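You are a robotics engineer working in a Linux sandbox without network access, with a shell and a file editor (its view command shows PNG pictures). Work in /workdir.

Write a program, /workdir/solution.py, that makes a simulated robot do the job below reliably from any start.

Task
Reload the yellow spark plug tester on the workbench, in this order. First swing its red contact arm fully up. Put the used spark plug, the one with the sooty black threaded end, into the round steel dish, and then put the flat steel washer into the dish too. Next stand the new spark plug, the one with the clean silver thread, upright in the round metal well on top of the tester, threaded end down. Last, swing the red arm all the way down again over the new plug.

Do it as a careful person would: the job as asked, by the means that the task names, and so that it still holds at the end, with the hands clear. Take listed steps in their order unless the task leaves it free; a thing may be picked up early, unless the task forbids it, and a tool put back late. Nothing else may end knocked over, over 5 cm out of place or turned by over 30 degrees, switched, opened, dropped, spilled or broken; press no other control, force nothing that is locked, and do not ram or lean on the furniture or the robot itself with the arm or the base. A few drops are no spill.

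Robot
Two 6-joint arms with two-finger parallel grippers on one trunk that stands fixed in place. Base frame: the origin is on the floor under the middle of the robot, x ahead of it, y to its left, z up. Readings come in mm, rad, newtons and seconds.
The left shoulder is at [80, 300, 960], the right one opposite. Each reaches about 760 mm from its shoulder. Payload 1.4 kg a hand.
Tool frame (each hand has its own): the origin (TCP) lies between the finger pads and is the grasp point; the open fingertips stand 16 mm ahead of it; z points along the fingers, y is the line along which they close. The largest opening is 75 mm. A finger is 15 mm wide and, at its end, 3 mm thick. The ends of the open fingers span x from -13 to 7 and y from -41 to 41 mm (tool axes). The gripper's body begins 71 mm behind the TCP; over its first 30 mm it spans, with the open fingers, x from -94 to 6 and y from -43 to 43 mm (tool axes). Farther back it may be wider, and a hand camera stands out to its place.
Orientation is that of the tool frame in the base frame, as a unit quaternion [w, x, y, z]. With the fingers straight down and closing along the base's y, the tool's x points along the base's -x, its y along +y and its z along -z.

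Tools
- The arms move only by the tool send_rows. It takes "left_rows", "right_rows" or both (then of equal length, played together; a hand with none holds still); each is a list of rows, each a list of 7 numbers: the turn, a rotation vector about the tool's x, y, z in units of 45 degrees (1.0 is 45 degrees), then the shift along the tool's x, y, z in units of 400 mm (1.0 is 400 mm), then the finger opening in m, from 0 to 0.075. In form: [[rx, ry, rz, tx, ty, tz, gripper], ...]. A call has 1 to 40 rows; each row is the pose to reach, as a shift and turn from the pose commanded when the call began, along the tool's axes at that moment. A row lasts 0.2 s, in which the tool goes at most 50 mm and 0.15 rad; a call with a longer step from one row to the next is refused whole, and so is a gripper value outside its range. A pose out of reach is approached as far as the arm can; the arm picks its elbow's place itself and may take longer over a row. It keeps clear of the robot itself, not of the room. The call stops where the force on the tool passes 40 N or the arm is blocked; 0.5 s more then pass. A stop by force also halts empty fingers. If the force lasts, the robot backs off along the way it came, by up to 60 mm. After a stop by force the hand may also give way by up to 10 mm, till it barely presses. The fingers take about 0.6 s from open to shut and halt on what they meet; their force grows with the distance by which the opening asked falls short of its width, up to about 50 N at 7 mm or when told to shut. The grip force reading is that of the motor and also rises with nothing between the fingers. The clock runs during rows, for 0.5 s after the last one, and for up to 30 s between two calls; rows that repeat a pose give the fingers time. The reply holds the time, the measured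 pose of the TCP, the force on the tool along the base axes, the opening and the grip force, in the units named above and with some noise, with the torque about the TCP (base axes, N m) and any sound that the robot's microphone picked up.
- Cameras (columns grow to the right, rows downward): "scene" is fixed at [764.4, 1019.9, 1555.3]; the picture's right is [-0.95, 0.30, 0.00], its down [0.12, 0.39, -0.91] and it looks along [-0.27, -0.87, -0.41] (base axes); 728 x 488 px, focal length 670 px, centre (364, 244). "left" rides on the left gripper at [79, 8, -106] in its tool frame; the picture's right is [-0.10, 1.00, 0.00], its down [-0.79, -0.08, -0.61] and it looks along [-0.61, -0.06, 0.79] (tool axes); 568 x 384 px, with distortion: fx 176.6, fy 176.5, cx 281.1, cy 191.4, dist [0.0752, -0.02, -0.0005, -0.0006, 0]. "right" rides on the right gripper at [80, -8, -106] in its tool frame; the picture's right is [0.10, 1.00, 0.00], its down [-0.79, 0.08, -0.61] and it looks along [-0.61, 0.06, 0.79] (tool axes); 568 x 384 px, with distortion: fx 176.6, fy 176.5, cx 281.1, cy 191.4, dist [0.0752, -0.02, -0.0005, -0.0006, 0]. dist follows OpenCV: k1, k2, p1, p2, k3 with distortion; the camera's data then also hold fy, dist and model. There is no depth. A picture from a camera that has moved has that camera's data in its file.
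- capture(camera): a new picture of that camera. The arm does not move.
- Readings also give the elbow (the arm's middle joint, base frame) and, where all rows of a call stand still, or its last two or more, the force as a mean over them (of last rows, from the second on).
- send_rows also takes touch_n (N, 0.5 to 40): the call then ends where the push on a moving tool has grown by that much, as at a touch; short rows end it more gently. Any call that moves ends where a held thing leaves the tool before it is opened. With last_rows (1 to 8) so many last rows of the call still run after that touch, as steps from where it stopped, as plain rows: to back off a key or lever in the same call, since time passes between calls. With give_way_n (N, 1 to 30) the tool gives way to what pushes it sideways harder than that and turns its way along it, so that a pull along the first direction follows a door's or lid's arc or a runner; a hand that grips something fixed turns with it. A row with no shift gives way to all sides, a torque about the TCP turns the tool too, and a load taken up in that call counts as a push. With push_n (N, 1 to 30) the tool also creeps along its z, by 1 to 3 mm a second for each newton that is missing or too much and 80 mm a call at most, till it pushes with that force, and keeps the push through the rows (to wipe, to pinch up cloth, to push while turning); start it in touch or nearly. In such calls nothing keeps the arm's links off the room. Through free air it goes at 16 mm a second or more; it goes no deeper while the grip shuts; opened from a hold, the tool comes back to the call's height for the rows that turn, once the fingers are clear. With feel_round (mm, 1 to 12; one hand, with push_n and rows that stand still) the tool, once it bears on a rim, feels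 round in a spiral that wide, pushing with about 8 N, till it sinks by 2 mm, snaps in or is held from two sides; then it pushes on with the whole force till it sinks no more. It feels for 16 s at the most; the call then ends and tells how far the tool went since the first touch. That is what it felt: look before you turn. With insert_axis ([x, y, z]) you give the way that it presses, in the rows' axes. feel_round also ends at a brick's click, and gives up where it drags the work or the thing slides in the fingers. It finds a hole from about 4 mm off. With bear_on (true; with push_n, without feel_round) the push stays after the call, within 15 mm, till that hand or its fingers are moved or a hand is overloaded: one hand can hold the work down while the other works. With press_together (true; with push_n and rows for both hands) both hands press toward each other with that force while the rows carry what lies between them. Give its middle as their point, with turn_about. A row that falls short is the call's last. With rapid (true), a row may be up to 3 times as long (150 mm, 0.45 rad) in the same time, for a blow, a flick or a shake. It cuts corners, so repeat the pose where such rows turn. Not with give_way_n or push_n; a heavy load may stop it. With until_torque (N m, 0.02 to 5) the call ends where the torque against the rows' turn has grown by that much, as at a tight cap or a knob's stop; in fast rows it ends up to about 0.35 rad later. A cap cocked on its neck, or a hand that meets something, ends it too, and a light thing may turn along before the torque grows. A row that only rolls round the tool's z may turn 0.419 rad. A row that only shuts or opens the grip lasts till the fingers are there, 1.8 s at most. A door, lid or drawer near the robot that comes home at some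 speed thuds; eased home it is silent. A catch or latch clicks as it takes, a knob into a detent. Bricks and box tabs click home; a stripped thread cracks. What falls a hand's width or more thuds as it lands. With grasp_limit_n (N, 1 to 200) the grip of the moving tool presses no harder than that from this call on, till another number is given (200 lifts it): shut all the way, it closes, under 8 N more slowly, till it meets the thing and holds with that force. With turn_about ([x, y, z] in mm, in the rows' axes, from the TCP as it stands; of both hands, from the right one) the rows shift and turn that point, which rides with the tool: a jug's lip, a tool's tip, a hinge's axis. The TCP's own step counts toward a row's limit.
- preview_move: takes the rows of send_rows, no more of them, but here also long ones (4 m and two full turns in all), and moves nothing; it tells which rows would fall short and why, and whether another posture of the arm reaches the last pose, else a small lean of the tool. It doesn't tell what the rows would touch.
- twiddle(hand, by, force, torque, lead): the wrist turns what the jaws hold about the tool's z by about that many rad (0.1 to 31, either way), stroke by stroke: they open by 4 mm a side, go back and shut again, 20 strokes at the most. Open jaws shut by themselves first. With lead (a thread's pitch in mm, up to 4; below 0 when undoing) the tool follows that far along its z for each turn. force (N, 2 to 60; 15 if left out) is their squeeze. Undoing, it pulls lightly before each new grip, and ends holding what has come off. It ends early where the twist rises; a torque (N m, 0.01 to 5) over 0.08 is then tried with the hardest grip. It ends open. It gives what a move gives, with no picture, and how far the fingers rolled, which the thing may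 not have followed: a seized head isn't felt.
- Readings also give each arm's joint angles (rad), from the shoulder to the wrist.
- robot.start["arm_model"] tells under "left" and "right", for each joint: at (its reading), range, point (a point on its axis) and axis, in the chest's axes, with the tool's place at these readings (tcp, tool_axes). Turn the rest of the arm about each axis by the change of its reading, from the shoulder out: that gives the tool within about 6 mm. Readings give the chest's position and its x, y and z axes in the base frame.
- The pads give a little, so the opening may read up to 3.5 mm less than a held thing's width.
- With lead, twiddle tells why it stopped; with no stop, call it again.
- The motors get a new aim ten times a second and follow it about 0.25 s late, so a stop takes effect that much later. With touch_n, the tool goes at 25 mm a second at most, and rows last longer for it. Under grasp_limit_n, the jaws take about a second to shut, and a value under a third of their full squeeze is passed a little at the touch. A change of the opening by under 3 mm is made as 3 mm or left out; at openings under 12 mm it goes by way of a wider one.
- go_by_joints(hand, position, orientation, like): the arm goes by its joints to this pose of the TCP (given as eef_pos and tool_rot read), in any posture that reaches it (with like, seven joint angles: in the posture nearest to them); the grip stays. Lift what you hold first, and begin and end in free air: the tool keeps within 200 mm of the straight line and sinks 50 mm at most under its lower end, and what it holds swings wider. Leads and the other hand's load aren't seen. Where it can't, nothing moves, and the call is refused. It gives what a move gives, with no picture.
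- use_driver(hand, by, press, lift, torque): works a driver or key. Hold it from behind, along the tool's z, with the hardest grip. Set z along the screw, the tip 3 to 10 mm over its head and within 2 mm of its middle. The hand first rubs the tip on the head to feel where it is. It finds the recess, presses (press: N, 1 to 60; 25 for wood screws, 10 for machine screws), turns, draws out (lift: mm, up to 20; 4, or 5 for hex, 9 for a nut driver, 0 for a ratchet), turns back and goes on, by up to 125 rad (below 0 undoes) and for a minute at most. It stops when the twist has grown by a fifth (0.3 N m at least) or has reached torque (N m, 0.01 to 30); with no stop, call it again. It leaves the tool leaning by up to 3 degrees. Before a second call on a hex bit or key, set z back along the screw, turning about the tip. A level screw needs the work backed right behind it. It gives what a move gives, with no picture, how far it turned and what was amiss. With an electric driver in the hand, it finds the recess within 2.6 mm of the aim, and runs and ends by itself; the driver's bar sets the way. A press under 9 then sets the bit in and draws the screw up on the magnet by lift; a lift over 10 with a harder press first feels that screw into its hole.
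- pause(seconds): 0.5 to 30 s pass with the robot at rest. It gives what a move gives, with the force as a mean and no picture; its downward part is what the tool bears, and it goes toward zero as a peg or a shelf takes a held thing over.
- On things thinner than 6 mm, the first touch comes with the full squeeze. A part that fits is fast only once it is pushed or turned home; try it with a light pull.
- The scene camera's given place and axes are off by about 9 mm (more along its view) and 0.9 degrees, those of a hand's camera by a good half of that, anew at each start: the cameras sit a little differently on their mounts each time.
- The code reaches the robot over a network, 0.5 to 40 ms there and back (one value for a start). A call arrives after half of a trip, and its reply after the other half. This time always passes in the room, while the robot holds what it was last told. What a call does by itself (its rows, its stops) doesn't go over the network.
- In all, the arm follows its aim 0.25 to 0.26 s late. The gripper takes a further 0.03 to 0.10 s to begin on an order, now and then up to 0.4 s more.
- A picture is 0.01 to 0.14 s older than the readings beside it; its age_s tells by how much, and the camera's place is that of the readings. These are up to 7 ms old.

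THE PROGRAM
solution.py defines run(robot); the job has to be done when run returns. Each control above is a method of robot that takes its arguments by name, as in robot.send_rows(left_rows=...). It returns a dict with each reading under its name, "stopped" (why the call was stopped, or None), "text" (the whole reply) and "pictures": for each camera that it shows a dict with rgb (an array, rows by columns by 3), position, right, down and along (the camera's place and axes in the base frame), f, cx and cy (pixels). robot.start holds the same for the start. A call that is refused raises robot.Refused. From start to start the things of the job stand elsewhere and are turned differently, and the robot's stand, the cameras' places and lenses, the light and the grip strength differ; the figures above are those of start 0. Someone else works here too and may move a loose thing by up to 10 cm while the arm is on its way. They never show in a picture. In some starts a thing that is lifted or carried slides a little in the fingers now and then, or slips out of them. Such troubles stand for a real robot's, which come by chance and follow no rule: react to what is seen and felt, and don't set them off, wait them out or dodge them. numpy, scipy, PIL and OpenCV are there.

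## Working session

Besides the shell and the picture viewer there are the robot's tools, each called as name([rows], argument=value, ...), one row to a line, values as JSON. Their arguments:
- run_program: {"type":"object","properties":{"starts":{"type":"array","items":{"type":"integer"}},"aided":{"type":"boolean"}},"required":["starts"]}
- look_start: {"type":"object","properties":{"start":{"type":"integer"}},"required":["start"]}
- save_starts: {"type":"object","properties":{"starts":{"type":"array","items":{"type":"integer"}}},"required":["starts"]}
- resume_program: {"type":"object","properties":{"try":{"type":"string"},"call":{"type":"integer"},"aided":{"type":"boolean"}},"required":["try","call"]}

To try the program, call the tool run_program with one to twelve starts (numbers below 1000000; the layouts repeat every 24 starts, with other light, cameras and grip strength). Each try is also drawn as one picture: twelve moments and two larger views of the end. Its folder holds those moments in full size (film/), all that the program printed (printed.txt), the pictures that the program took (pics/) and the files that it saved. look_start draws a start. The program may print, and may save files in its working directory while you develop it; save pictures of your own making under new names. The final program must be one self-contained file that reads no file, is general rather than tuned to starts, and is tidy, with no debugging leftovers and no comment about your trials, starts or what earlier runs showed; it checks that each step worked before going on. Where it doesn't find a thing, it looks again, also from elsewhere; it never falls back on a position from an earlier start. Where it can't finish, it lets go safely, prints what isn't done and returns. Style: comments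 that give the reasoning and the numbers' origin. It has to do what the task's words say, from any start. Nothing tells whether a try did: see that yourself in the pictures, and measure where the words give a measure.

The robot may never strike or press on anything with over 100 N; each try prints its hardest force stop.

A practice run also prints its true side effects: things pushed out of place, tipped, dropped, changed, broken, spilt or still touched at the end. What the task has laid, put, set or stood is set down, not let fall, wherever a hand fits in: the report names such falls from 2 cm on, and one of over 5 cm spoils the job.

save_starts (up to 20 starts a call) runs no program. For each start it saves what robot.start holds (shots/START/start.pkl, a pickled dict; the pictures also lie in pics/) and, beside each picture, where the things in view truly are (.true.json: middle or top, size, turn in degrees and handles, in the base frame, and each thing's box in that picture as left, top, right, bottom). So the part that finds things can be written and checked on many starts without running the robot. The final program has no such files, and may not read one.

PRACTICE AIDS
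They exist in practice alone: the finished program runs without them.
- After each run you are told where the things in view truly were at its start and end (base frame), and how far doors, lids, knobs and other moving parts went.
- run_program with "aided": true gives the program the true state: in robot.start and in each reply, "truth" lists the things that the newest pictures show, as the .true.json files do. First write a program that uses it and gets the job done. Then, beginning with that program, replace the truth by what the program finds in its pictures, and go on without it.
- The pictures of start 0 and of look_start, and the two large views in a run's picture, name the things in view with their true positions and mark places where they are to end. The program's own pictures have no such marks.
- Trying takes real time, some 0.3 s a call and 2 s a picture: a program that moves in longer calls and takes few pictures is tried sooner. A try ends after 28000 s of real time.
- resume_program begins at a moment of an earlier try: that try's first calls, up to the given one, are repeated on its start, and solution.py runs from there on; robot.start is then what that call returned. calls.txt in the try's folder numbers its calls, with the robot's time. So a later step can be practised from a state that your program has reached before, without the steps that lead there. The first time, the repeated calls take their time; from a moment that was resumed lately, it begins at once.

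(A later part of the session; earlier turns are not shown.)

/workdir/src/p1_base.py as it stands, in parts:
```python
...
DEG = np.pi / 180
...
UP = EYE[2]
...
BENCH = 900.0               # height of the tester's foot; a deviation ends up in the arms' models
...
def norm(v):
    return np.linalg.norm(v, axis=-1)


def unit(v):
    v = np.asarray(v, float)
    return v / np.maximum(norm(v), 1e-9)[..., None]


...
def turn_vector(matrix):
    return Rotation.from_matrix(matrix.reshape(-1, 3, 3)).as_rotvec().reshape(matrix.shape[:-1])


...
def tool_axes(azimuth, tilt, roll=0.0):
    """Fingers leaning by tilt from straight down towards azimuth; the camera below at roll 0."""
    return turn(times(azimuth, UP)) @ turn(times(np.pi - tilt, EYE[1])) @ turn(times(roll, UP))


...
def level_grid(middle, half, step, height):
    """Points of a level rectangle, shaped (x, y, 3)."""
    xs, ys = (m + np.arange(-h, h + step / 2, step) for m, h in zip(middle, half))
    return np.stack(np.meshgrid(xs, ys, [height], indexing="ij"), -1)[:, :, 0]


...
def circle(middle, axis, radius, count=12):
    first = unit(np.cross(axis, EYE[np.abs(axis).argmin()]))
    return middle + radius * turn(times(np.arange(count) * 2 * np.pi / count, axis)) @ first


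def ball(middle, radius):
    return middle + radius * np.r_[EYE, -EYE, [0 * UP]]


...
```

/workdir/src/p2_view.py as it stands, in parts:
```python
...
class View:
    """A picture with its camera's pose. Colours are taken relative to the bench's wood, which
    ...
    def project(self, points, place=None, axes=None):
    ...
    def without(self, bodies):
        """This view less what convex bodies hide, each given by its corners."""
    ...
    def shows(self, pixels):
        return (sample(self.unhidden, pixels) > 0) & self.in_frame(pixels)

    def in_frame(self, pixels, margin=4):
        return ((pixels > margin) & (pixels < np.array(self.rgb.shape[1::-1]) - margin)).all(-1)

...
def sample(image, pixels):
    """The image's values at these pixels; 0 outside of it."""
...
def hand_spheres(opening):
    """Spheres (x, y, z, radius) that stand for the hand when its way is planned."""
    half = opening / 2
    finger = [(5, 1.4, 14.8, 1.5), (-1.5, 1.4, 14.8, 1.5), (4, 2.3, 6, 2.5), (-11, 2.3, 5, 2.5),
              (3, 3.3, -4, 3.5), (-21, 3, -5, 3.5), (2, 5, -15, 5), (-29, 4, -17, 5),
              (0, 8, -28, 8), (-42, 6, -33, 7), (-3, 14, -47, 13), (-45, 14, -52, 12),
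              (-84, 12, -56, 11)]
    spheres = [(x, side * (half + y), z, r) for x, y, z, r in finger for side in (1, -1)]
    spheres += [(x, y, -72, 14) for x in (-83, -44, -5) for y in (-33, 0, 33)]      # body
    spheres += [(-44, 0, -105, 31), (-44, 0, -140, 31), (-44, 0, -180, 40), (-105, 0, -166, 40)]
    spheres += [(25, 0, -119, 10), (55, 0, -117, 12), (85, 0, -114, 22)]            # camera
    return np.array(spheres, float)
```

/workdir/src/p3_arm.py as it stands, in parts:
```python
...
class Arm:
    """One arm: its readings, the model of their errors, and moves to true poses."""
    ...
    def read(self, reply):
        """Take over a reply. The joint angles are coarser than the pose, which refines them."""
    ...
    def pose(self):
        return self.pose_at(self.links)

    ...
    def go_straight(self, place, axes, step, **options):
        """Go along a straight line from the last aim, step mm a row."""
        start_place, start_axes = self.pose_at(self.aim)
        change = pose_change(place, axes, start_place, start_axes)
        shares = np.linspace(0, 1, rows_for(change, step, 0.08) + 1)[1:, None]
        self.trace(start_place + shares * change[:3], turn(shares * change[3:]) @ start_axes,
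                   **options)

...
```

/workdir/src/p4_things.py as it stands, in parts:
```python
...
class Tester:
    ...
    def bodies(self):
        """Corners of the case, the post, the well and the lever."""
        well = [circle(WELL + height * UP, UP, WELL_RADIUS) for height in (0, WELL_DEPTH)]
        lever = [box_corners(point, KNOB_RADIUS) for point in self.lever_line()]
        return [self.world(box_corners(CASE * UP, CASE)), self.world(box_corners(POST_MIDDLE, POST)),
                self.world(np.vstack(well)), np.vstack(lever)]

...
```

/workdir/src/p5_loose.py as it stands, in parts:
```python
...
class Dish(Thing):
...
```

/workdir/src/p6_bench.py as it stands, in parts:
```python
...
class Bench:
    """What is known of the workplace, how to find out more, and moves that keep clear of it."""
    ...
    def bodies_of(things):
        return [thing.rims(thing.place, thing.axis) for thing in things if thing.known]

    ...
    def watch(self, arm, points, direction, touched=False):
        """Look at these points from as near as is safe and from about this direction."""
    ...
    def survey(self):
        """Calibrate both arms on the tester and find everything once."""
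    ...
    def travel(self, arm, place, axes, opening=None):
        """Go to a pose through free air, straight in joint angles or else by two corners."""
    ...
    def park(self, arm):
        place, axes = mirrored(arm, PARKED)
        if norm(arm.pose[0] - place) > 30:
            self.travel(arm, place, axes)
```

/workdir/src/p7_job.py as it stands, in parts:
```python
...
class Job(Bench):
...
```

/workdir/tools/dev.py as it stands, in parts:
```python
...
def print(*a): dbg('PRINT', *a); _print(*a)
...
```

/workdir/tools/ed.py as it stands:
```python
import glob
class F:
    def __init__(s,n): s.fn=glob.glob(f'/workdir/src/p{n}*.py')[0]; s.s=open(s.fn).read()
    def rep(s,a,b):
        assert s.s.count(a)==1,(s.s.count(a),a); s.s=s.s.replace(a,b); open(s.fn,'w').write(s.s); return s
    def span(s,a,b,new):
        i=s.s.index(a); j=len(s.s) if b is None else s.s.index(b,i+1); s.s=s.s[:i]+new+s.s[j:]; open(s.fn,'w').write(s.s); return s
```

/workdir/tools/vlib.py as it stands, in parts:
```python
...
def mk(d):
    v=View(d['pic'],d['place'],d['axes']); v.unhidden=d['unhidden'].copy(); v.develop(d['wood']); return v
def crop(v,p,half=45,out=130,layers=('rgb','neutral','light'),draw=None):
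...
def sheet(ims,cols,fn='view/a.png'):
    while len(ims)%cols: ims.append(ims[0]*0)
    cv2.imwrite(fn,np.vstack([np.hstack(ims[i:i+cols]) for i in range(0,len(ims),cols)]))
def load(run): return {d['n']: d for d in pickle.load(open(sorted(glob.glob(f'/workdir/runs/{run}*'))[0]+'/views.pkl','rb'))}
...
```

View /workdir/view/a.png

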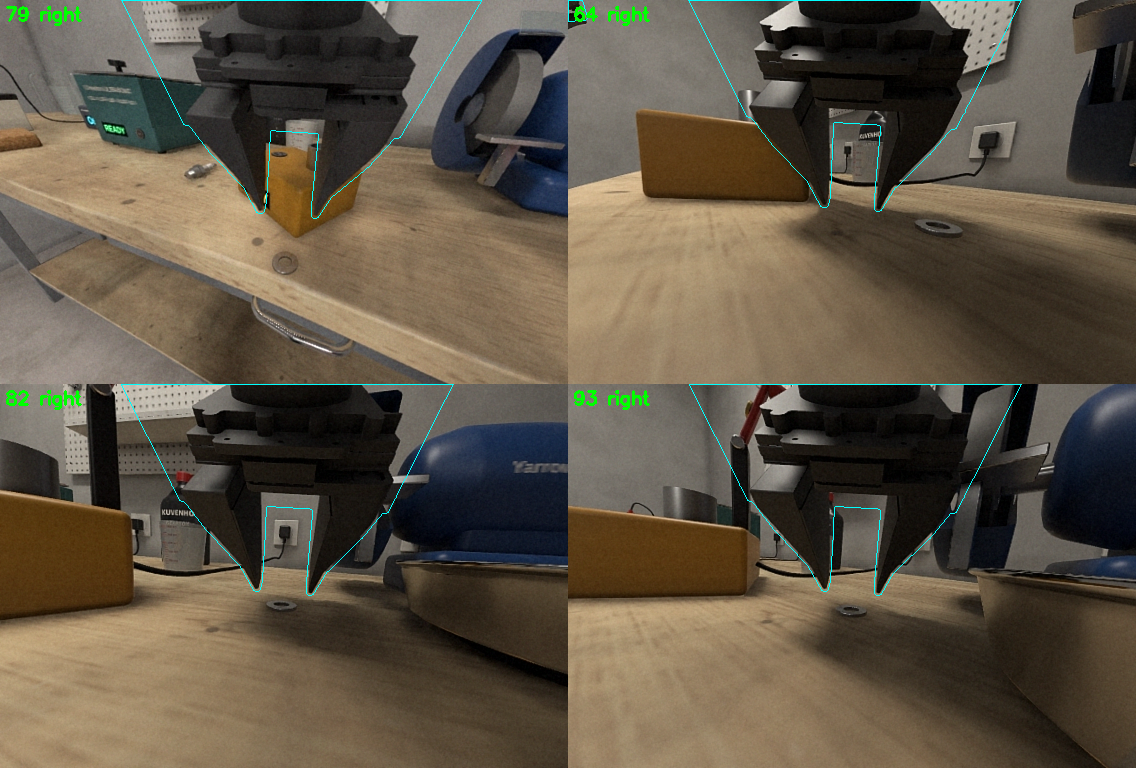

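```bash
cd /workdir && python3 - <<'E'
exec(open('/workdir/tools/vlib.py').read())
B=load('019_start13')
print([(k,e.get('centre',e.get('top')),e.get('size'),e.get('yaw')) for k,e in B[93]['truth'].items() if 'plug' not in k])
print(B[93]['tester'])
ims=[]
for n in (13,17,58,96):
    d=B[n]; v=mk(d); 
    p,a=B[93]['arms']['right'][0]
    sp=hand_spheres(40); pts=p+sp[:,:3]@a.T
    ims.append(crop(v,(640,-190,985),110,280,('rgb',),pts)[::-1,::-1])
sheet(ims,4)
E
ls runs/019_start13/film | head -20
```

```text
[('tester contact arm', [615.0, -41.0, 1067.0], None, None), ('parts dish', [610.0, -305.0, 921.0], [150.0, 146.0, 42.0], -8.0), ('washer', [629.0, -158.0, 901.0], [24.0, 24.0, 3.0], 60.0), ('tester well', [571.0, -15.0, 959.0], [26.0, 26.0], 150.0), ('cleaner start key', [634.0, 395.0, 944.0], None, None), ('test key', [598.0, 50.0, 960.0], None, None), ('ultrasonic cleaner', [723.0, 450.0, 975.0], [190.0, 175.0, 150.0], -90.0), ('right workbench drawer', [647.0, -29.0, 778.0], None, None), ('cleaner lid', [719.0, 450.0, 1054.0], None, None), ('bench grinder wheels', [760.0, -360.0, 1025.0], None, None), ('sanding block', [540.0, 670.0, 915.0], [110.0, 62.0, 30.0], -100.0), ('oil measuring cup', [800.0, 80.0, 943.0], [76.0, 74.0, 85.0], 180.0), ('gearbox oil bottle', [920.0, 180.0, 1011.0], [117.0, 58.0, 223.0], -90.0), ('lid', [920.0, 180.0, 1115.0], [40.0, 40.0, 22.0], -90.0), ('bench grinder switch', [685.0, -360.0, 928.0], None, None), ('bench grinder cord', [984.0, -402.0, 916.0], None, None)]
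(array([570.3,  23.7, 900. ]), np.float64(-2.1256637802202696))
00_0s.png
01_21s.png
02_55s.png
03_80s.png
04_101s.png
05_127s.png
06_160s.png
07_189s.png
08_229s.png
09_270s.png
10_327s.png
11_381s.png
```

View /workdir/view/a.png

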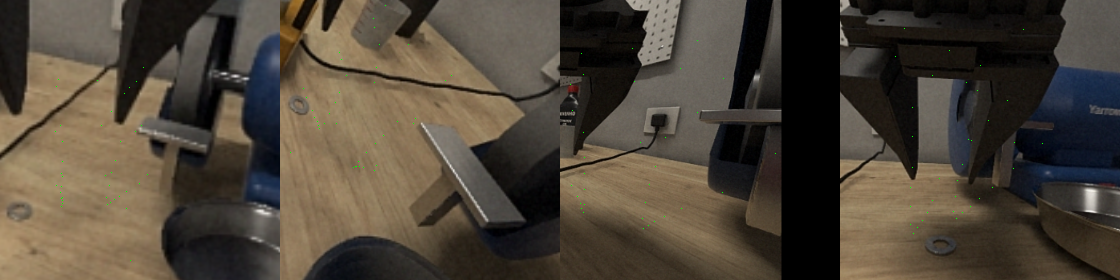

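```bash
cd /workdir && python3 - <<'E'
exec(open('/workdir/tools/vlib.py').read())
B=load('019_start13')
ims=[]
for n in (10,19,70,112):
    d=B[n]; v=mk(d); v.rgb=255*(v.rgb/255)**0.7
    ims.append(crop(v,(670,-240,1070),130,280,('rgb',))[::-1,::-1])
s=cv2.imread(glob.glob('shots/13/pics/*scene.png')[0]); j=json.load(open(glob.glob('shots/13/pics/*scene.json')[0]))
l=(np.array([700,-300,1040])-j['position'])@np.array([j['right'],j['down'],j['along']]).T; u,w=(j['f']*l[:2]/l[2]+[j['cx'],j['cy']]).astype(int); print(u,w)
ims[3]=cv2.resize(s[w-70:w+70,u-70:u+70],(280,280),interpolation=cv2.INTER_CUBIC)
sheet(ims,4)
E
sed -n 72,82p runs/019_start13/calls.txt | cut -c1-200
```

```text
141 222
72 154.2 s send_rows
73 154.2 s capture
74 156.2 s send_rows
75 157.5 s send_rows
76 158.6 s send_rows
77 160.1 s send_rows
78 161.3 s send_rows
79 162.4 s send_rows
80 163.5 s send_rows
81 164.6 s send_rows
82 164.7 s capture
```

View /workdir/view/a.png

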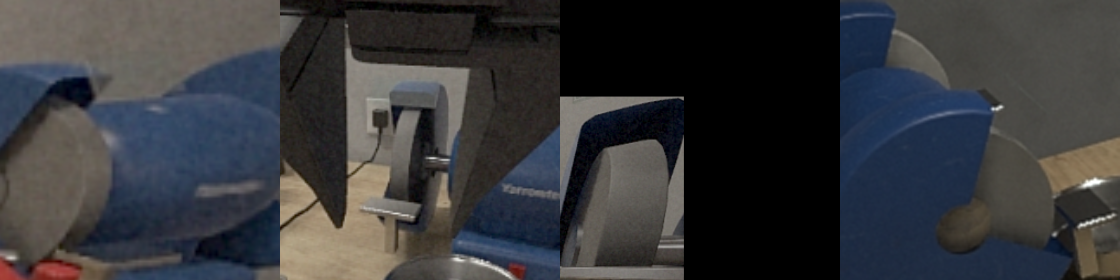

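```bash
cd /workdir && cat > solution.py <<'E'
import numpy as np, cv2
def run(robot):
    s=robot.start
    def show(r):
        print([l for l in r['text'].split('\n') if not l.startswith(('left_','chest'))])
    show(s)
    r=robot.capture(camera='left'); r=robot.capture(camera='scene')
    for i in range(3):
        r=robot.send_rows(right_rows=[[0,0,0,0.01,0,0.01,0.04]]*3)
        print(r['right_eef_pos'],r['right_joint angles'],r['right_force'],r['right_wrist_torque'],r['stopped'])
    r=robot.capture(camera='right')
E
```

```text
(no output)
```

resume_program(try="019_start13", call=92)

```text
start 13: the program ran to its end; ended at 184 s after 6 calls; force stops 0; side effects: none; picture: runs/020_start13/film.png
truly, at the start (base frame, mm): tester contact arm middle [571.0, -15.0, 1035.0], turned to -4.0 degrees (shut 0.0, open 110.0); sooty spark plug middle [571.0, 40.0, 970.0], turned -180.0 degrees; parts dish middle [610.0, -305.0, 921.0], turned -8.0 degrees; washer middle [616.0, -97.0, 901.0], turned 60.0 degrees; new spark plug middle [596.0, 200.0, 910.0], turned 90.0 degrees; tester well top [571.0, -15.0, 959.0], turned 150.0 degrees; cleaner start key middle [634.0, 395.0, 944.0], slid to -0.0 (shut 0.0, open 2.0); test key middle [598.0, 50.0, 960.0], slid to -0.0 (shut 0.0, open 2.0); spark plug tester middle [580.0, 20.0, 968.0], turned -120.0 degrees; ultrasonic cleaner middle [723.0, 450.0, 975.0], turned -90.0 degrees; right workbench drawer middle [647.0, -29.0, 778.0], slid to 0.0 (shut 0.0, open 415.0); cleaner lid middle [719.0, 450.0, 1054.0], turned to -0.0 degrees (shut 0.0, open 105.0); bench grinder wheels middle [760.0, -360.0, 1025.0], turned to 0.0 degrees (shut 0.0, open 180.0); sanding block middle [540.0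, 670.0, 915.0], turned -100.0 degrees
truly, at the end (base frame, mm): tester contact arm middle [615.0, -41.0, 1067.0], turned to 110.0 degrees (shut 0.0, open 110.0); sooty spark plug middle [598.0, -329.0, 924.0], turned 103.0 degrees; parts dish middle [610.0, -305.0, 921.0], turned -8.0 degrees; washer middle [629.0, -158.0, 901.0], turned 60.0 degrees; new spark plug middle [596.0, 200.0, 910.0], turned 90.0 degrees; tester well top [571.0, -15.0, 959.0], turned 150.0 degrees; spark plug tester middle [580.0, 20.0, 968.0], turned -120.0 degrees; right workbench drawer middle [647.0, -29.0, 778.0], slid to 0.0 (shut 0.0, open 415.0); test key middle [598.0, 50.0, 960.0], slid to -0.0 (shut 0.0, open 2.0); bench grinder wheels middle [760.0, -360.0, 1025.0], turned to 0.0 degrees (shut 0.0, open 180.0); spark plug tester cord middle [862.0, -39.0, 927.0]; oil measuring cup middle [800.0, 80.0, 943.0], turned 180.0 degrees; cleaner lid middle [719.0, 450.0, 1054.0], turned to -0.0 degrees (shut 0.0, open 105.0); bench grinder cord middle [984.0, -402.0, 916.0]; ultrasonic cleaner middle [723.0, 450.0, 975.0], turned -90.0 degrees; sanding block middle [540.0, 670.0, 915.0], turned -100.0 degrees
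truly, parts that move: tester contact arm turns from 0 (shut) to 110 (open) degrees: -4 at the start, -4 to 110 on the way, 110 at the end; cleaner start key slides from 0 (shut) to 2 (open) mm: -0 at the start, -0 to -0 on the way, -0 at the end; test key slides from 0 (shut) to 2 (open) mm: -0 at the start, -0 to -0 on the way, -0 at the end; right workbench drawer slides from 0 (shut) to 415 (open) mm: 0 at the start, 0 to 0 on the way, 0 at the end; cleaner lid turns from 0 (shut) to 105 (open) degrees: -0 at the start, -0 to -0 on the way, -0 at the end; bench grinder wheels turns from 0 (shut) to 180 (open) degrees: 0 at the start, 0 to 0 on the way, 0 at the end
['clock: 180.4', 'right_eef_pos: [630.0, -161.5, 922.9]', 'right_tool_rot: [0.362, -0.262, 0.886, 0.124]', 'right_force: [-6.0, 0.7, 7.7]', 'right_mean force: [-6.87, 0.38, 7.04]', 'right_wrist_torque: [-0.25, -0.49, -0.27]', 'right_gripper_width: 39.6', 'right_gripper_force: 0.1', 'right_joint angles: [0.171, 0.787, 0.0, 1.101, 0.52, 1.262, -0.283]', 'right_elbow: [263.8, -264.9, 1146.0]', "right joints allow a turn about the tool's z of: [2.269, -1.745]"]
[630.4, -161.5, 922.5] [0.171, 0.787, 0.0, 1.105, 0.515, 1.262, -0.284] [-4.5, -0.2, 10.7] [-0.13, -1.23, -0.38] None
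[631.3, -161.6, 922.1] [0.171, 0.78, 0.0, 1.124, 0.489, 1.262, -0.284] [-5.4, -0.6, 11.2] [-0.19, -1.4, -0.5] None
[632.3, -161.5, 921.8] [0.171, 0.777, 0.0, 1.14, 0.469, 1.262, -0.286] [-6.2, 0.2, 12.6] [-0.21, -1.49, -0.51] None
```

```bash
cd /workdir && ls runs/020_start13/pics runs/020_start13/film; python3 - <<'E'
import cv2,glob,numpy as np
f=cv2.imread('runs/020_start13/film.png'); print(f.shape)
h,w=f.shape[:2]
cv2.imwrite('view/a.png',f[int(h*0.52):])
E
```

```text
runs/020_start13/film:
00_0s.png
01_14s.png
02_26s.png
03_55s.png
04_71s.png
05_90s.png
06_112s.png
07_127s.png
08_142s.png
09_160s.png
10_179s.png
11_184s.png

runs/020_start13/pics:
115_left.json
115_left.png
116_scene.json
116_scene.png
120_right.json
120_right.png
(1000, 1280, 3)
```

View /workdir/view/a.png

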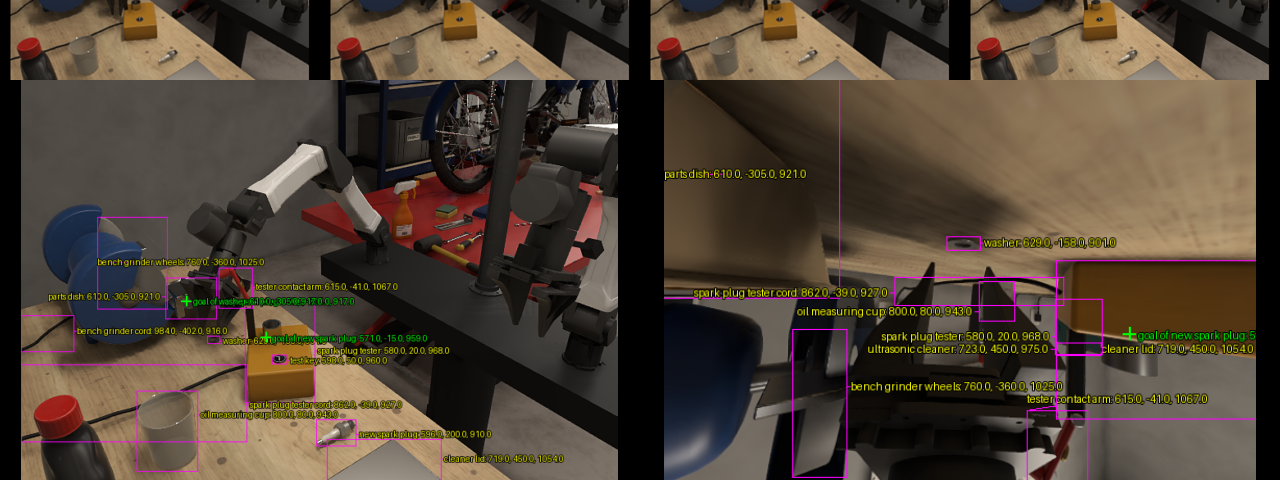

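```bash
cd /workdir && cat src/p1_base.py src/p2_view.py src/p3_arm.py > solution.py && cat >> solution.py <<'E'
def dbg(*a): pass
np.set_printoptions(precision=1,suppress=True)
def run(robot):
    s=dict(robot.start); s['pictures']={'right':robot.capture(camera='right')['pictures']['right']}
    class R: start=s; Refused=robot.Refused; send_rows=staticmethod(robot.send_rows)
    r=robot.send_rows(right_rows=[[0,0,0,-0.06,0,-0.06,0.04]]*3)
    r=robot.go_by_joints(hand='right',position=list(np.array(s['right_eef_pos'])+[0,0,25]),orientation=s['right_tool_rot'])
    s.update({k:v for k,v in r.items() if k!='pictures'})
    arm=Arm(R,'right'); p0,a=arm.pose; p0=np.array(robot.start['right_eef_pos'],float); a0=a
    for dx,dy,op in ((0,0,40),(0,15,40),(0,30,40),(-12,0,40),(-25,0,40),(0,0,10),(12,15,40)):
        p=p0+[dx,dy,0]
        arm.go_straight(p+15*UP,a,8,openings=op); arm.go_straight(p+8*UP,a,8); arm.go_straight(p-22*UP,a,4,push=0)
        print(dx,dy,op,arm.pose[0]-p, turn_vector(arm.pose[1]@a.T)/DEG)
        arm.go_straight(p+15*UP,a,8)
E
```

```text
(no output)
```

resume_program(try="019_start13", call=92)

```text
start 13: the program ran to its end; ended at 232 s after 31 calls; force stops 0; side effects: none; picture: runs/021_start13/film.png
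truly, at the start (base frame, mm): tester contact arm middle [571.0, -15.0, 1035.0], turned to -4.0 degrees (shut 0.0, open 110.0); sooty spark plug middle [571.0, 40.0, 970.0], turned -180.0 degrees; parts dish middle [610.0, -305.0, 921.0], turned -8.0 degrees; washer middle [616.0, -97.0, 901.0], turned 60.0 degrees; new spark plug middle [596.0, 200.0, 910.0], turned 90.0 degrees; tester well top [571.0, -15.0, 959.0], turned 150.0 degrees; cleaner start key middle [634.0, 395.0, 944.0], slid to -0.0 (shut 0.0, open 2.0); test key middle [598.0, 50.0, 960.0], slid to -0.0 (shut 0.0, open 2.0); spark plug tester middle [580.0, 20.0, 968.0], turned -120.0 degrees; ultrasonic cleaner middle [723.0, 450.0, 975.0], turned -90.0 degrees; right workbench drawer middle [647.0, -29.0, 778.0], slid to 0.0 (shut 0.0, open 415.0); cleaner lid middle [719.0, 450.0, 1054.0], turned to -0.0 degrees (shut 0.0, open 105.0); bench grinder wheels middle [760.0, -360.0, 1025.0], turned to 0.0 degrees (shut 0.0, open 180.0); sanding block middle [540.0, 670.0, 915.0], turned -100.0 degrees
truly, at the end (base frame, mm): tester contact arm middle [615.0, -41.0, 1067.0], turned to 110.0 degrees (shut 0.0, open 110.0); sooty spark plug middle [598.0, -329.0, 924.0], turned 103.0 degrees; parts dish middle [610.0, -305.0, 921.0], turned -8.0 degrees; washer middle [631.0, -157.0, 901.0], turned 60.0 degrees; new spark plug middle [596.0, 200.0, 910.0], turned 90.0 degrees; tester well top [571.0, -15.0, 959.0], turned 150.0 degrees; spark plug tester middle [580.0, 20.0, 968.0], turned -120.0 degrees; test key middle [598.0, 50.0, 960.0], slid to -0.0 (shut 0.0, open 2.0); right workbench drawer middle [647.0, -29.0, 778.0], slid to 0.0 (shut 0.0, open 415.0); spark plug tester cord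 middle [862.0, -39.0, 927.0]; bench grinder wheels middle [760.0, -360.0, 1025.0], turned to 0.0 degrees (shut 0.0, open 180.0); oil measuring cup middle [800.0, 80.0, 943.0], turned 180.0 degrees; cleaner lid middle [719.0, 450.0, 1054.0], turned to -0.0 degrees (shut 0.0, open 105.0); bench grinder cord middle [984.0, -402.0, 916.0]; gearbox oil bottle middle [920.0, 180.0, 1011.0], turned -90.0 degrees; ultrasonic cleaner middle [723.0, 450.0, 975.0], turned -90.0 degrees
truly, parts that move: tester contact arm turns from 0 (shut) to 110 (open) degrees: -4 at the start, -4 to 110 on the way, 110 at the end; cleaner start key slides from 0 (shut) to 2 (open) mm: -0 at the start, -0 to -0 on the way, -0 at the end; test key slides from 0 (shut) to 2 (open) mm: -0 at the start, -0 to -0 on the way, -0 at the end; right workbench drawer slides from 0 (shut) to 415 (open) mm: 0 at the start, 0 to 0 on the way, 0 at the end; cleaner lid turns from 0 (shut) to 105 (open) degrees: -0 at the start, -0 to -0 on the way, -0 at the end; bench grinder wheels turns from 0 (shut) to 180 (open) degrees: 0 at the start, 0 to 0 on the way, 0 at the end
0 0 40 [4.3 1.9 3.3] [ 0.7 -2.9  0.3]
0 15 40 [ -0.3  -0.1 -13.7] [-0.  -0.2 -0.4]
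0 30 40 [  0.3   0.  -13.8] [ 0.  -0.  -0.2]
-12 0 40 [ 2.6  0.  -7.3] [ 0.3 -1.4  0.2]
-25 0 40 [  1.2   0.8 -13.2] [ 0.2 -0.3 -0.2]
0 0 10 [  5.3   0.4 -11. ] [ 0.1 -1.4  0.1]
12 15 40 [ 4.7 -0.3 17.1] [ 0.3 -3.3 -0.7]
```

```bash
cd /workdir && cat > /tmp/a.py <<'E'
exec(open('/workdir/tools/vlib.py').read())
ims=[]
for run in ('019_start13','019_start0','017_start2','017_start4'):
    V=load(run); ns=sorted(V)[:8]; d=V[sorted(V)[8]]
    t=Tester(*d['tester']); dish=Dish('dish'); dish.place=d['things']['dish'][0]; dish.known=True
    views=[mk(V[n]) for n in ns]
    for h in (0,40,80):
        grid = level_grid(np.array([650,-100]), np.array([180,360]), 4, BENCH+h)
        seen, bare = np.zeros((2,) + grid.shape[:2], np.uint8)
        for view in views:
            pixels = view.project(grid)
            shown = view.without(t.bodies() + Bench.bodies_of([dish])).shows(pixels)
            seen += shown
            bare += (shown & (np.abs(sample(view.grey, pixels)) < 0.085) & (sample(view.light, pixels) > -0.7))
        im=np.dstack([np.minimum(bare,3)*80,np.minimum(bare,3)*60,(bare==0)*np.minimum(seen,4)*60]).astype(np.uint8)
        im[np.abs(norm((grid-dish.place)[...,:2])-74)<2]=(0,255,0)
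        if run=='019_start13':
            p,a=V[93]['arms']['right'][0]
            for q in p+hand_spheres(40)[:26,:3]@a.T:
                if abs(q[2]-BENCH-h)<20: im[norm((grid-q)[...,:2])<3]=(255,255,255)
        ims.append(cv2.resize(im[::-1,::-1],None,fx=2,fy=2,interpolation=0))
sheet(ims,3)
E
python3 /tmp/a.py
```

```text
(no output)
```

View /workdir/view/a.png

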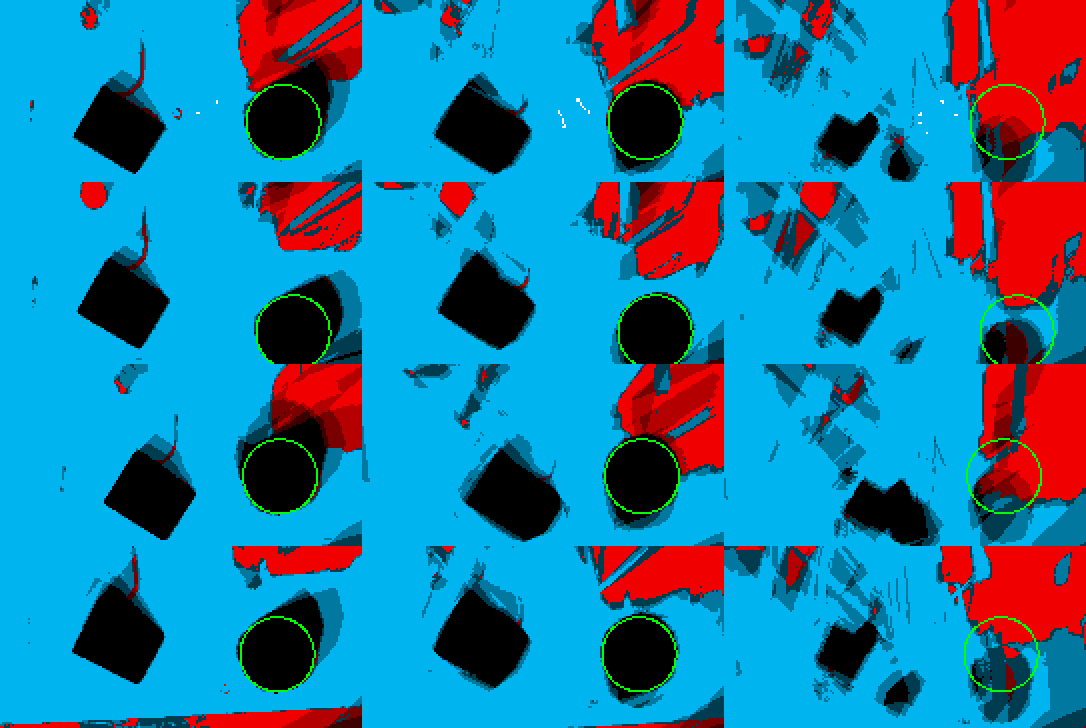

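```bash
cd /workdir && cat > /tmp/a.py <<'E'
exec(open('/workdir/tools/vlib.py').read())
c=[]
for run in sorted(x.split('/')[-1] for x in glob.glob('runs/01[789]_*')):
    for n,d in load(run).items():
        o='left' if d['hand']=='right' else 'right'; (p,a),op,*_=d['arms'][o]
        mid=p+a@[-44,0,-60]; v=View(d['pic'],d['place'],d['axes']); px=v.project(mid[None])
        if v.in_frame(px,35)[0] and (mid-v.place)@v.axes[:,2]>0 and not (170<px[0,0]<400 and px[0,1]>150):
            c.append((norm(mid-v.place),abs(unit(mid-v.place)@a[:,1]),run,n,op))
c=[x for x in sorted(c) if x[1]<0.8]; print(c[:6]); ims=[]
for x in c[:3]:
    d=load(x[2])[x[3]]; o='left' if d['hand']=='right' else 'right'; (p,a),op,*_=d['arms'][o]; v=mk(d); v.rgb=255*(v.rgb/255)**0.55
    pts=np.vstack([circle(p+a@s[:3],unit(p+a@s[:3]-v.place),s[3]) for s in hand_spheres(op)])
    ims.append(crop(v,p+a@[-44,0,-60],100,370,('rgb',),pts)[::-1,::-1])
s=cv2.imread('runs/020_start13/pics/116_scene.png'); s=(255*(s/255)**0.55).astype(np.uint8)
ims[2:]=[cv2.resize(s[195:335,100:240],(370,370),interpolation=cv2.INTER_CUBIC)]
sheet(ims,len(ims))
E
python3 /tmp/a.py
```

```text
[(np.float64(201.64191376520984), np.float64(0.5154551932093416), '017_start8', 120, 74.8), (np.float64(201.9816596527706), np.float64(0.5258314958305421), '017_start9', 113, 74.5), (np.float64(202.41384444294607), np.float64(0.46783852398283404), '019_start15', 117, 75.0), (np.float64(205.81868558929798), np.float64(0.5410217413486157), '017_start9', 116, 74.5), (np.float64(210.71150224207702), np.float64(0.5355976541463617), '017_start8', 123, 74.8), (np.float64(225.20760686355547), np.float64(0.6405214391836177), '018_start8', 187, 75.0)]
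```

View /workdir/view/a.png

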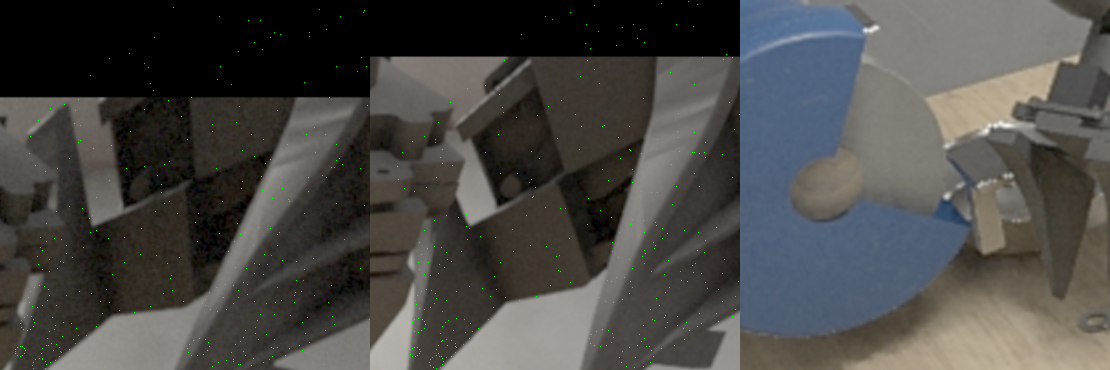

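```bash
cd /workdir && cat tools/build.sh && cat > tools/faultH.py <<'E'
def _run(robot):
    job = Job(robot); job.survey(); L, R = job.arms
    for place, ax, dirs in (((470, -60, 1100), tool_axes(85 * DEG, 85 * DEG), [(0, 1, 0.05), (-0.5, 1, 0.1), (0.4, 1, 0.5)]),
                            ((450, -60, 1050), tool_axes(85 * DEG, 10 * DEG), [(0, 1, 0.15), (-0.6, 1, 0.3)]),
                            ((450, -60, 1050), tool_axes(0, 10 * DEG), [(0, 1, 0.1)])):
        job.park(L); job.travel(R, np.array(place, float), ax, 40)
        p, a = R.pose
        for d in dirs:
            try: job.watch(L, ball(p + a @ [-50, 0, -60], 70), np.array(d, float))
            except Failed as e: print(e)
E
sh tools/build.sh tools/faultH.py
```

```text
#!/bin/sh
cd /workdir
if [ "$1" = final ]; then cat src/p[1-9]*.py | grep -v '# DBG$' > solution.py; else cat src/p[1-9]*.py tools/dev.py $1 > solution.py; fi
python3 -c "import solution"
```

run_program(starts=[13])

```text
start 13: the program crashed; ended at 76 s after 28 calls; force stops 0; side effects: none; picture: runs/022_start13/film.png
truly, at the start (base frame, mm): tester contact arm middle [571.0, -15.0, 1035.0], turned to -4.0 degrees (shut 0.0, open 110.0); sooty spark plug middle [571.0, 40.0, 970.0], turned -180.0 degrees; parts dish middle [610.0, -305.0, 921.0], turned -8.0 degrees; washer middle [616.0, -97.0, 901.0], turned 60.0 degrees; new spark plug middle [596.0, 200.0, 910.0], turned 90.0 degrees; tester well top [571.0, -15.0, 959.0], turned 150.0 degrees; cleaner start key middle [634.0, 395.0, 944.0], slid to -0.0 (shut 0.0, open 2.0); test key middle [598.0, 50.0, 960.0], slid to -0.0 (shut 0.0, open 2.0); spark plug tester middle [580.0, 20.0, 968.0], turned -120.0 degrees; ultrasonic cleaner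 middle [723.0, 450.0, 975.0], turned -90.0 degrees; right workbench drawer middle [647.0, -29.0, 778.0], slid to 0.0 (shut 0.0, open 415.0); cleaner lid middle [719.0, 450.0, 1054.0], turned to -0.0 degrees (shut 0.0, open 105.0); bench grinder wheels middle [760.0, -360.0, 1025.0], turned to 0.0 degrees (shut 0.0, open 180.0); sanding block middle [540.0, 670.0, 915.0], turned -100.0 degrees
truly, at the end (base frame, mm): tester contact arm middle [571.0, -15.0, 1035.0], turned to -4.0 degrees (shut 0.0, open 110.0); sooty spark plug middle [571.0, 40.0, 970.0], turned -180.0 degrees; parts dish middle [610.0, -305.0, 921.0], turned -8.0 degrees; washer middle [616.0, -97.0, 901.0], turned 60.0 degrees; new spark plug middle [596.0, 200.0, 910.0], turned 90.0 degrees; tester well top [571.0, -15.0, 959.0], turned 150.0 degrees; spark plug tester middle [580.0, 20.0, 968.0], turned -120.0 degrees; test key middle [598.0, 50.0, 960.0], slid to -0.0 (shut 0.0, open 2.0); cleaner start key middle [634.0, 395.0, 944.0], slid to -0.0 (shut 0.0, open 2.0); oil measuring cup middle [800.0, 80.0, 943.0], turned 180.0 degrees; bench grinder wheels middle [760.0, -360.0, 1025.0], turned to 0.0 degrees (shut 0.0, open 180.0); spark plug tester cord middle [862.0, -39.0, 927.0]; cleaner lid middle [719.0, 450.0, 1054.0], turned to -0.0 degrees (shut 0.0, open 105.0); ultrasonic cleaner middle [723.0, 450.0, 975.0], turned -90.0 degrees; sanding block middle [540.0, 670.0, 915.0], turned -100.0 degrees
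truly, parts that move: tester contact arm turns from 0 (shut) to 110 (open) degrees: -4 at the start, -4 to -4 on the way, -4 at the end; cleaner start key slides from 0 (shut) to 2 (open) mm: -0 at the start, -0 to -0 on the way, -0 at the end; test key slides from 0 (shut) to 2 (open) mm: -0 at the start, -0 to -0 on the way, -0 at the end; right workbench drawer slides from 0 (shut) to 415 (open) mm: 0 at the start, 0 to 0 on the way, 0 at the end; cleaner lid turns from 0 (shut) to 105 (open) degrees: -0 at the start, -0 to -0 on the way, -0 at the end; bench grinder wheels turns from 0 (shut) to 180 (open) degrees: 0 at the start, 0 to 0 on the way, 0 at the end; bench grinder switch turns from -7 (shut) to 7 (open) degrees: -7 at the start, -7 to -7 on the way, -7 at the end
Traceback (most recent call last):
  File "solution.py", line 1946, in run
    try: _run(LOG)
         ~~~~^^^^^
  File "solution.py", line 1955, in _run
    job.park(L); job.travel(R, np.array(place, float), ax, 40)
                 ~~~~~~~~~~^^^^^^^^^^^^^^^^^^^^^^^^^^^^^^^^^^^
  File "solution.py", line 1323, in travel
    raise Failed(f"a pose is out of the {arm.name} arm's reach")
<run_path>.Failed: a pose is out of the right arm's reach
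```

```bash
cd /workdir && cat > tools/handshape.py <<'E'
exec(open('/workdir/tools/vlib.py').read())
V=load('022_start13'); ns=sorted(V)[8:]; ims=[]
for n in ns:
    d=V[n]; (p,a),op,*_=d['arms']['right']; v=mk(d); v.rgb=255*(v.rgb/255)**0.55
    print(n,'eye in tool',(v.place-p)@a,op)
    X,Y=np.meshgrid(np.arange(-130,50,0.5),np.arange(-92,92,0.5),indexing='ij'); Z=-62
    im=sample(v.rgb,v.project(p+np.stack([X,Y,0*X+Z],-1)@a.T)).astype(np.uint8)[...,::-1].copy()
    im[((X%20==0)&(Y%4==0))|((Y%20==0)&(X%4==0))]=(0,255,255)
    e=(v.place-p)@a
    if len(sys.argv)>1:
      for s in hand_spheres(op):
        k=(Z-e[2])/(s[2]-e[2]); q=e+(s[:3]-e)*k
        cv2.circle(im,(int((q[1]+92)*2),int((q[0]+130)*2)),int(s[3]*k*2),(0,255,0),1)
    ims.append(im)
sheet(ims,3)
E
python3 tools/handshape.py
```

```text
23 eye in tool [-67.3  35.5 132.6] 40.0
25 eye in tool [-67.3 101.2  98.5] 40.0
27 eye in tool [-132.4  -37.9  124.4] 40.0
```

View /workdir/view/a.png

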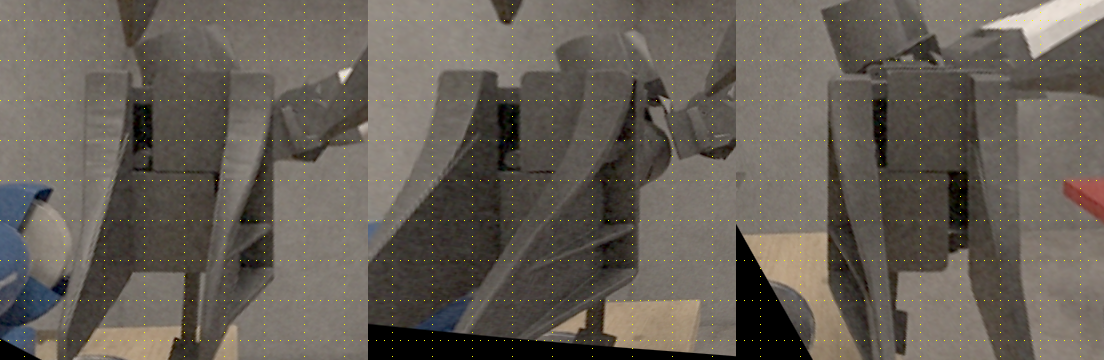

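```bash
cd /workdir && python3 - <<'E'
exec(open('/workdir/tools/ed.py').read())
F(2).span('    finger = [(5, 1.4, 14.8, 1.5)','    spheres = [(x, side','''    finger = [(5, 1.4, 14.8, 1.5), (4, 2.3, 6, 2.5), (3, 3.3, -4, 3.5), (2, 5, -15, 5),     # front
              (0, 8, -28, 8), (-3, 14, -47, 13), (-45, 14, -52, 12),
              (-1.5, 1.4, 14.8, 1.5), (-11, 2.8, 5, 3), (-21, 4, -5, 4.5), (-29, 6, -17, 7),  # back
              (-41, 9, -31, 10), (-60, 13, -48, 13), (-84, 15, -60, 13)]
''')
import glob,json
for f in sorted(glob.glob('/workdir/shots/*/pics/*scene.true.json'), key=lambda s:int(s.split('/')[3])):
    t=json.load(open(f)); t=t if isinstance(t,list) else t.get('things',t)
    print(f.split('/')[3],[[round(x) for x in e['centre'][:2]] for e in t if e['name'] in('bench grinder wheels','washer')],end='; ')
E
python3 tools/handshape.py 1 >/dev/null; cp view/a.png view/b.png; sed -i 's/for h in (0,40,80)/for h in (90,105,120)/; s/,.017_start2.,.017_start4.//' /tmp/a.py; cat > /tmp/a.py <<'E'
exec(open('/workdir/tools/vlib.py').read())
V=load('019_start13'); ims=[]
for h in (985,1005):
  for n in (13,17,19,108):
    v=mk(V[n]); v.rgb=255*(v.rgb/255)**0.7
    g=level_grid(np.array([660,-220]),np.array([45,69]),0.5,h)
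    im=sample(v.rgb,v.project(g)).astype(np.uint8)[...,::-1].copy()
    X,Y=g[...,0],g[...,1]; im[((X%20==0)&(Y%4==0))|((Y%20==0)&(X%4==0))]=(0,255,255)
    ims.append(im[::-1,::-1][:180,:276])
sheet(ims,4); cv2.imwrite('view/a.png',np.vstack([cv2.imread('view/a.png'),cv2.imread('view/b.png')]))
E
python3 /tmp/a.py
```

```text
0 [[467, -13]]; 1 [[464, 20], [760, -310]]; 2 [[463, -187], [760, -410]]; 3 [[479, -187], [760, -360]]; 4 [[524, -187], [810, -360]]; 5 [[477, -101], [760, -360]]; 6 [[473, 1]]; 7 [[526, -108], [810, -360]]; 8 [[590, -120]]; 9 [[468, -63]]; 10 [[468, -170], [760, -360]]; 11 [[531, -151]]; 12 [[490, -50], [760, -310]]; 13 [[616, -97], [760, -360]]; 14 [[462, 45], [760, -310]]; 15 [[462, -121]]; 16 [[459, -45]]; 17 [[553, -102]]; 18 [[514, 1], [810, -310]]; 19 [[597, -111], [810, -360]]; 20 [[470, -80]]; 21 [[460, -71], [760, -310]]; 22 [[467, -85]]; 23 [[620, -205]]; 
```

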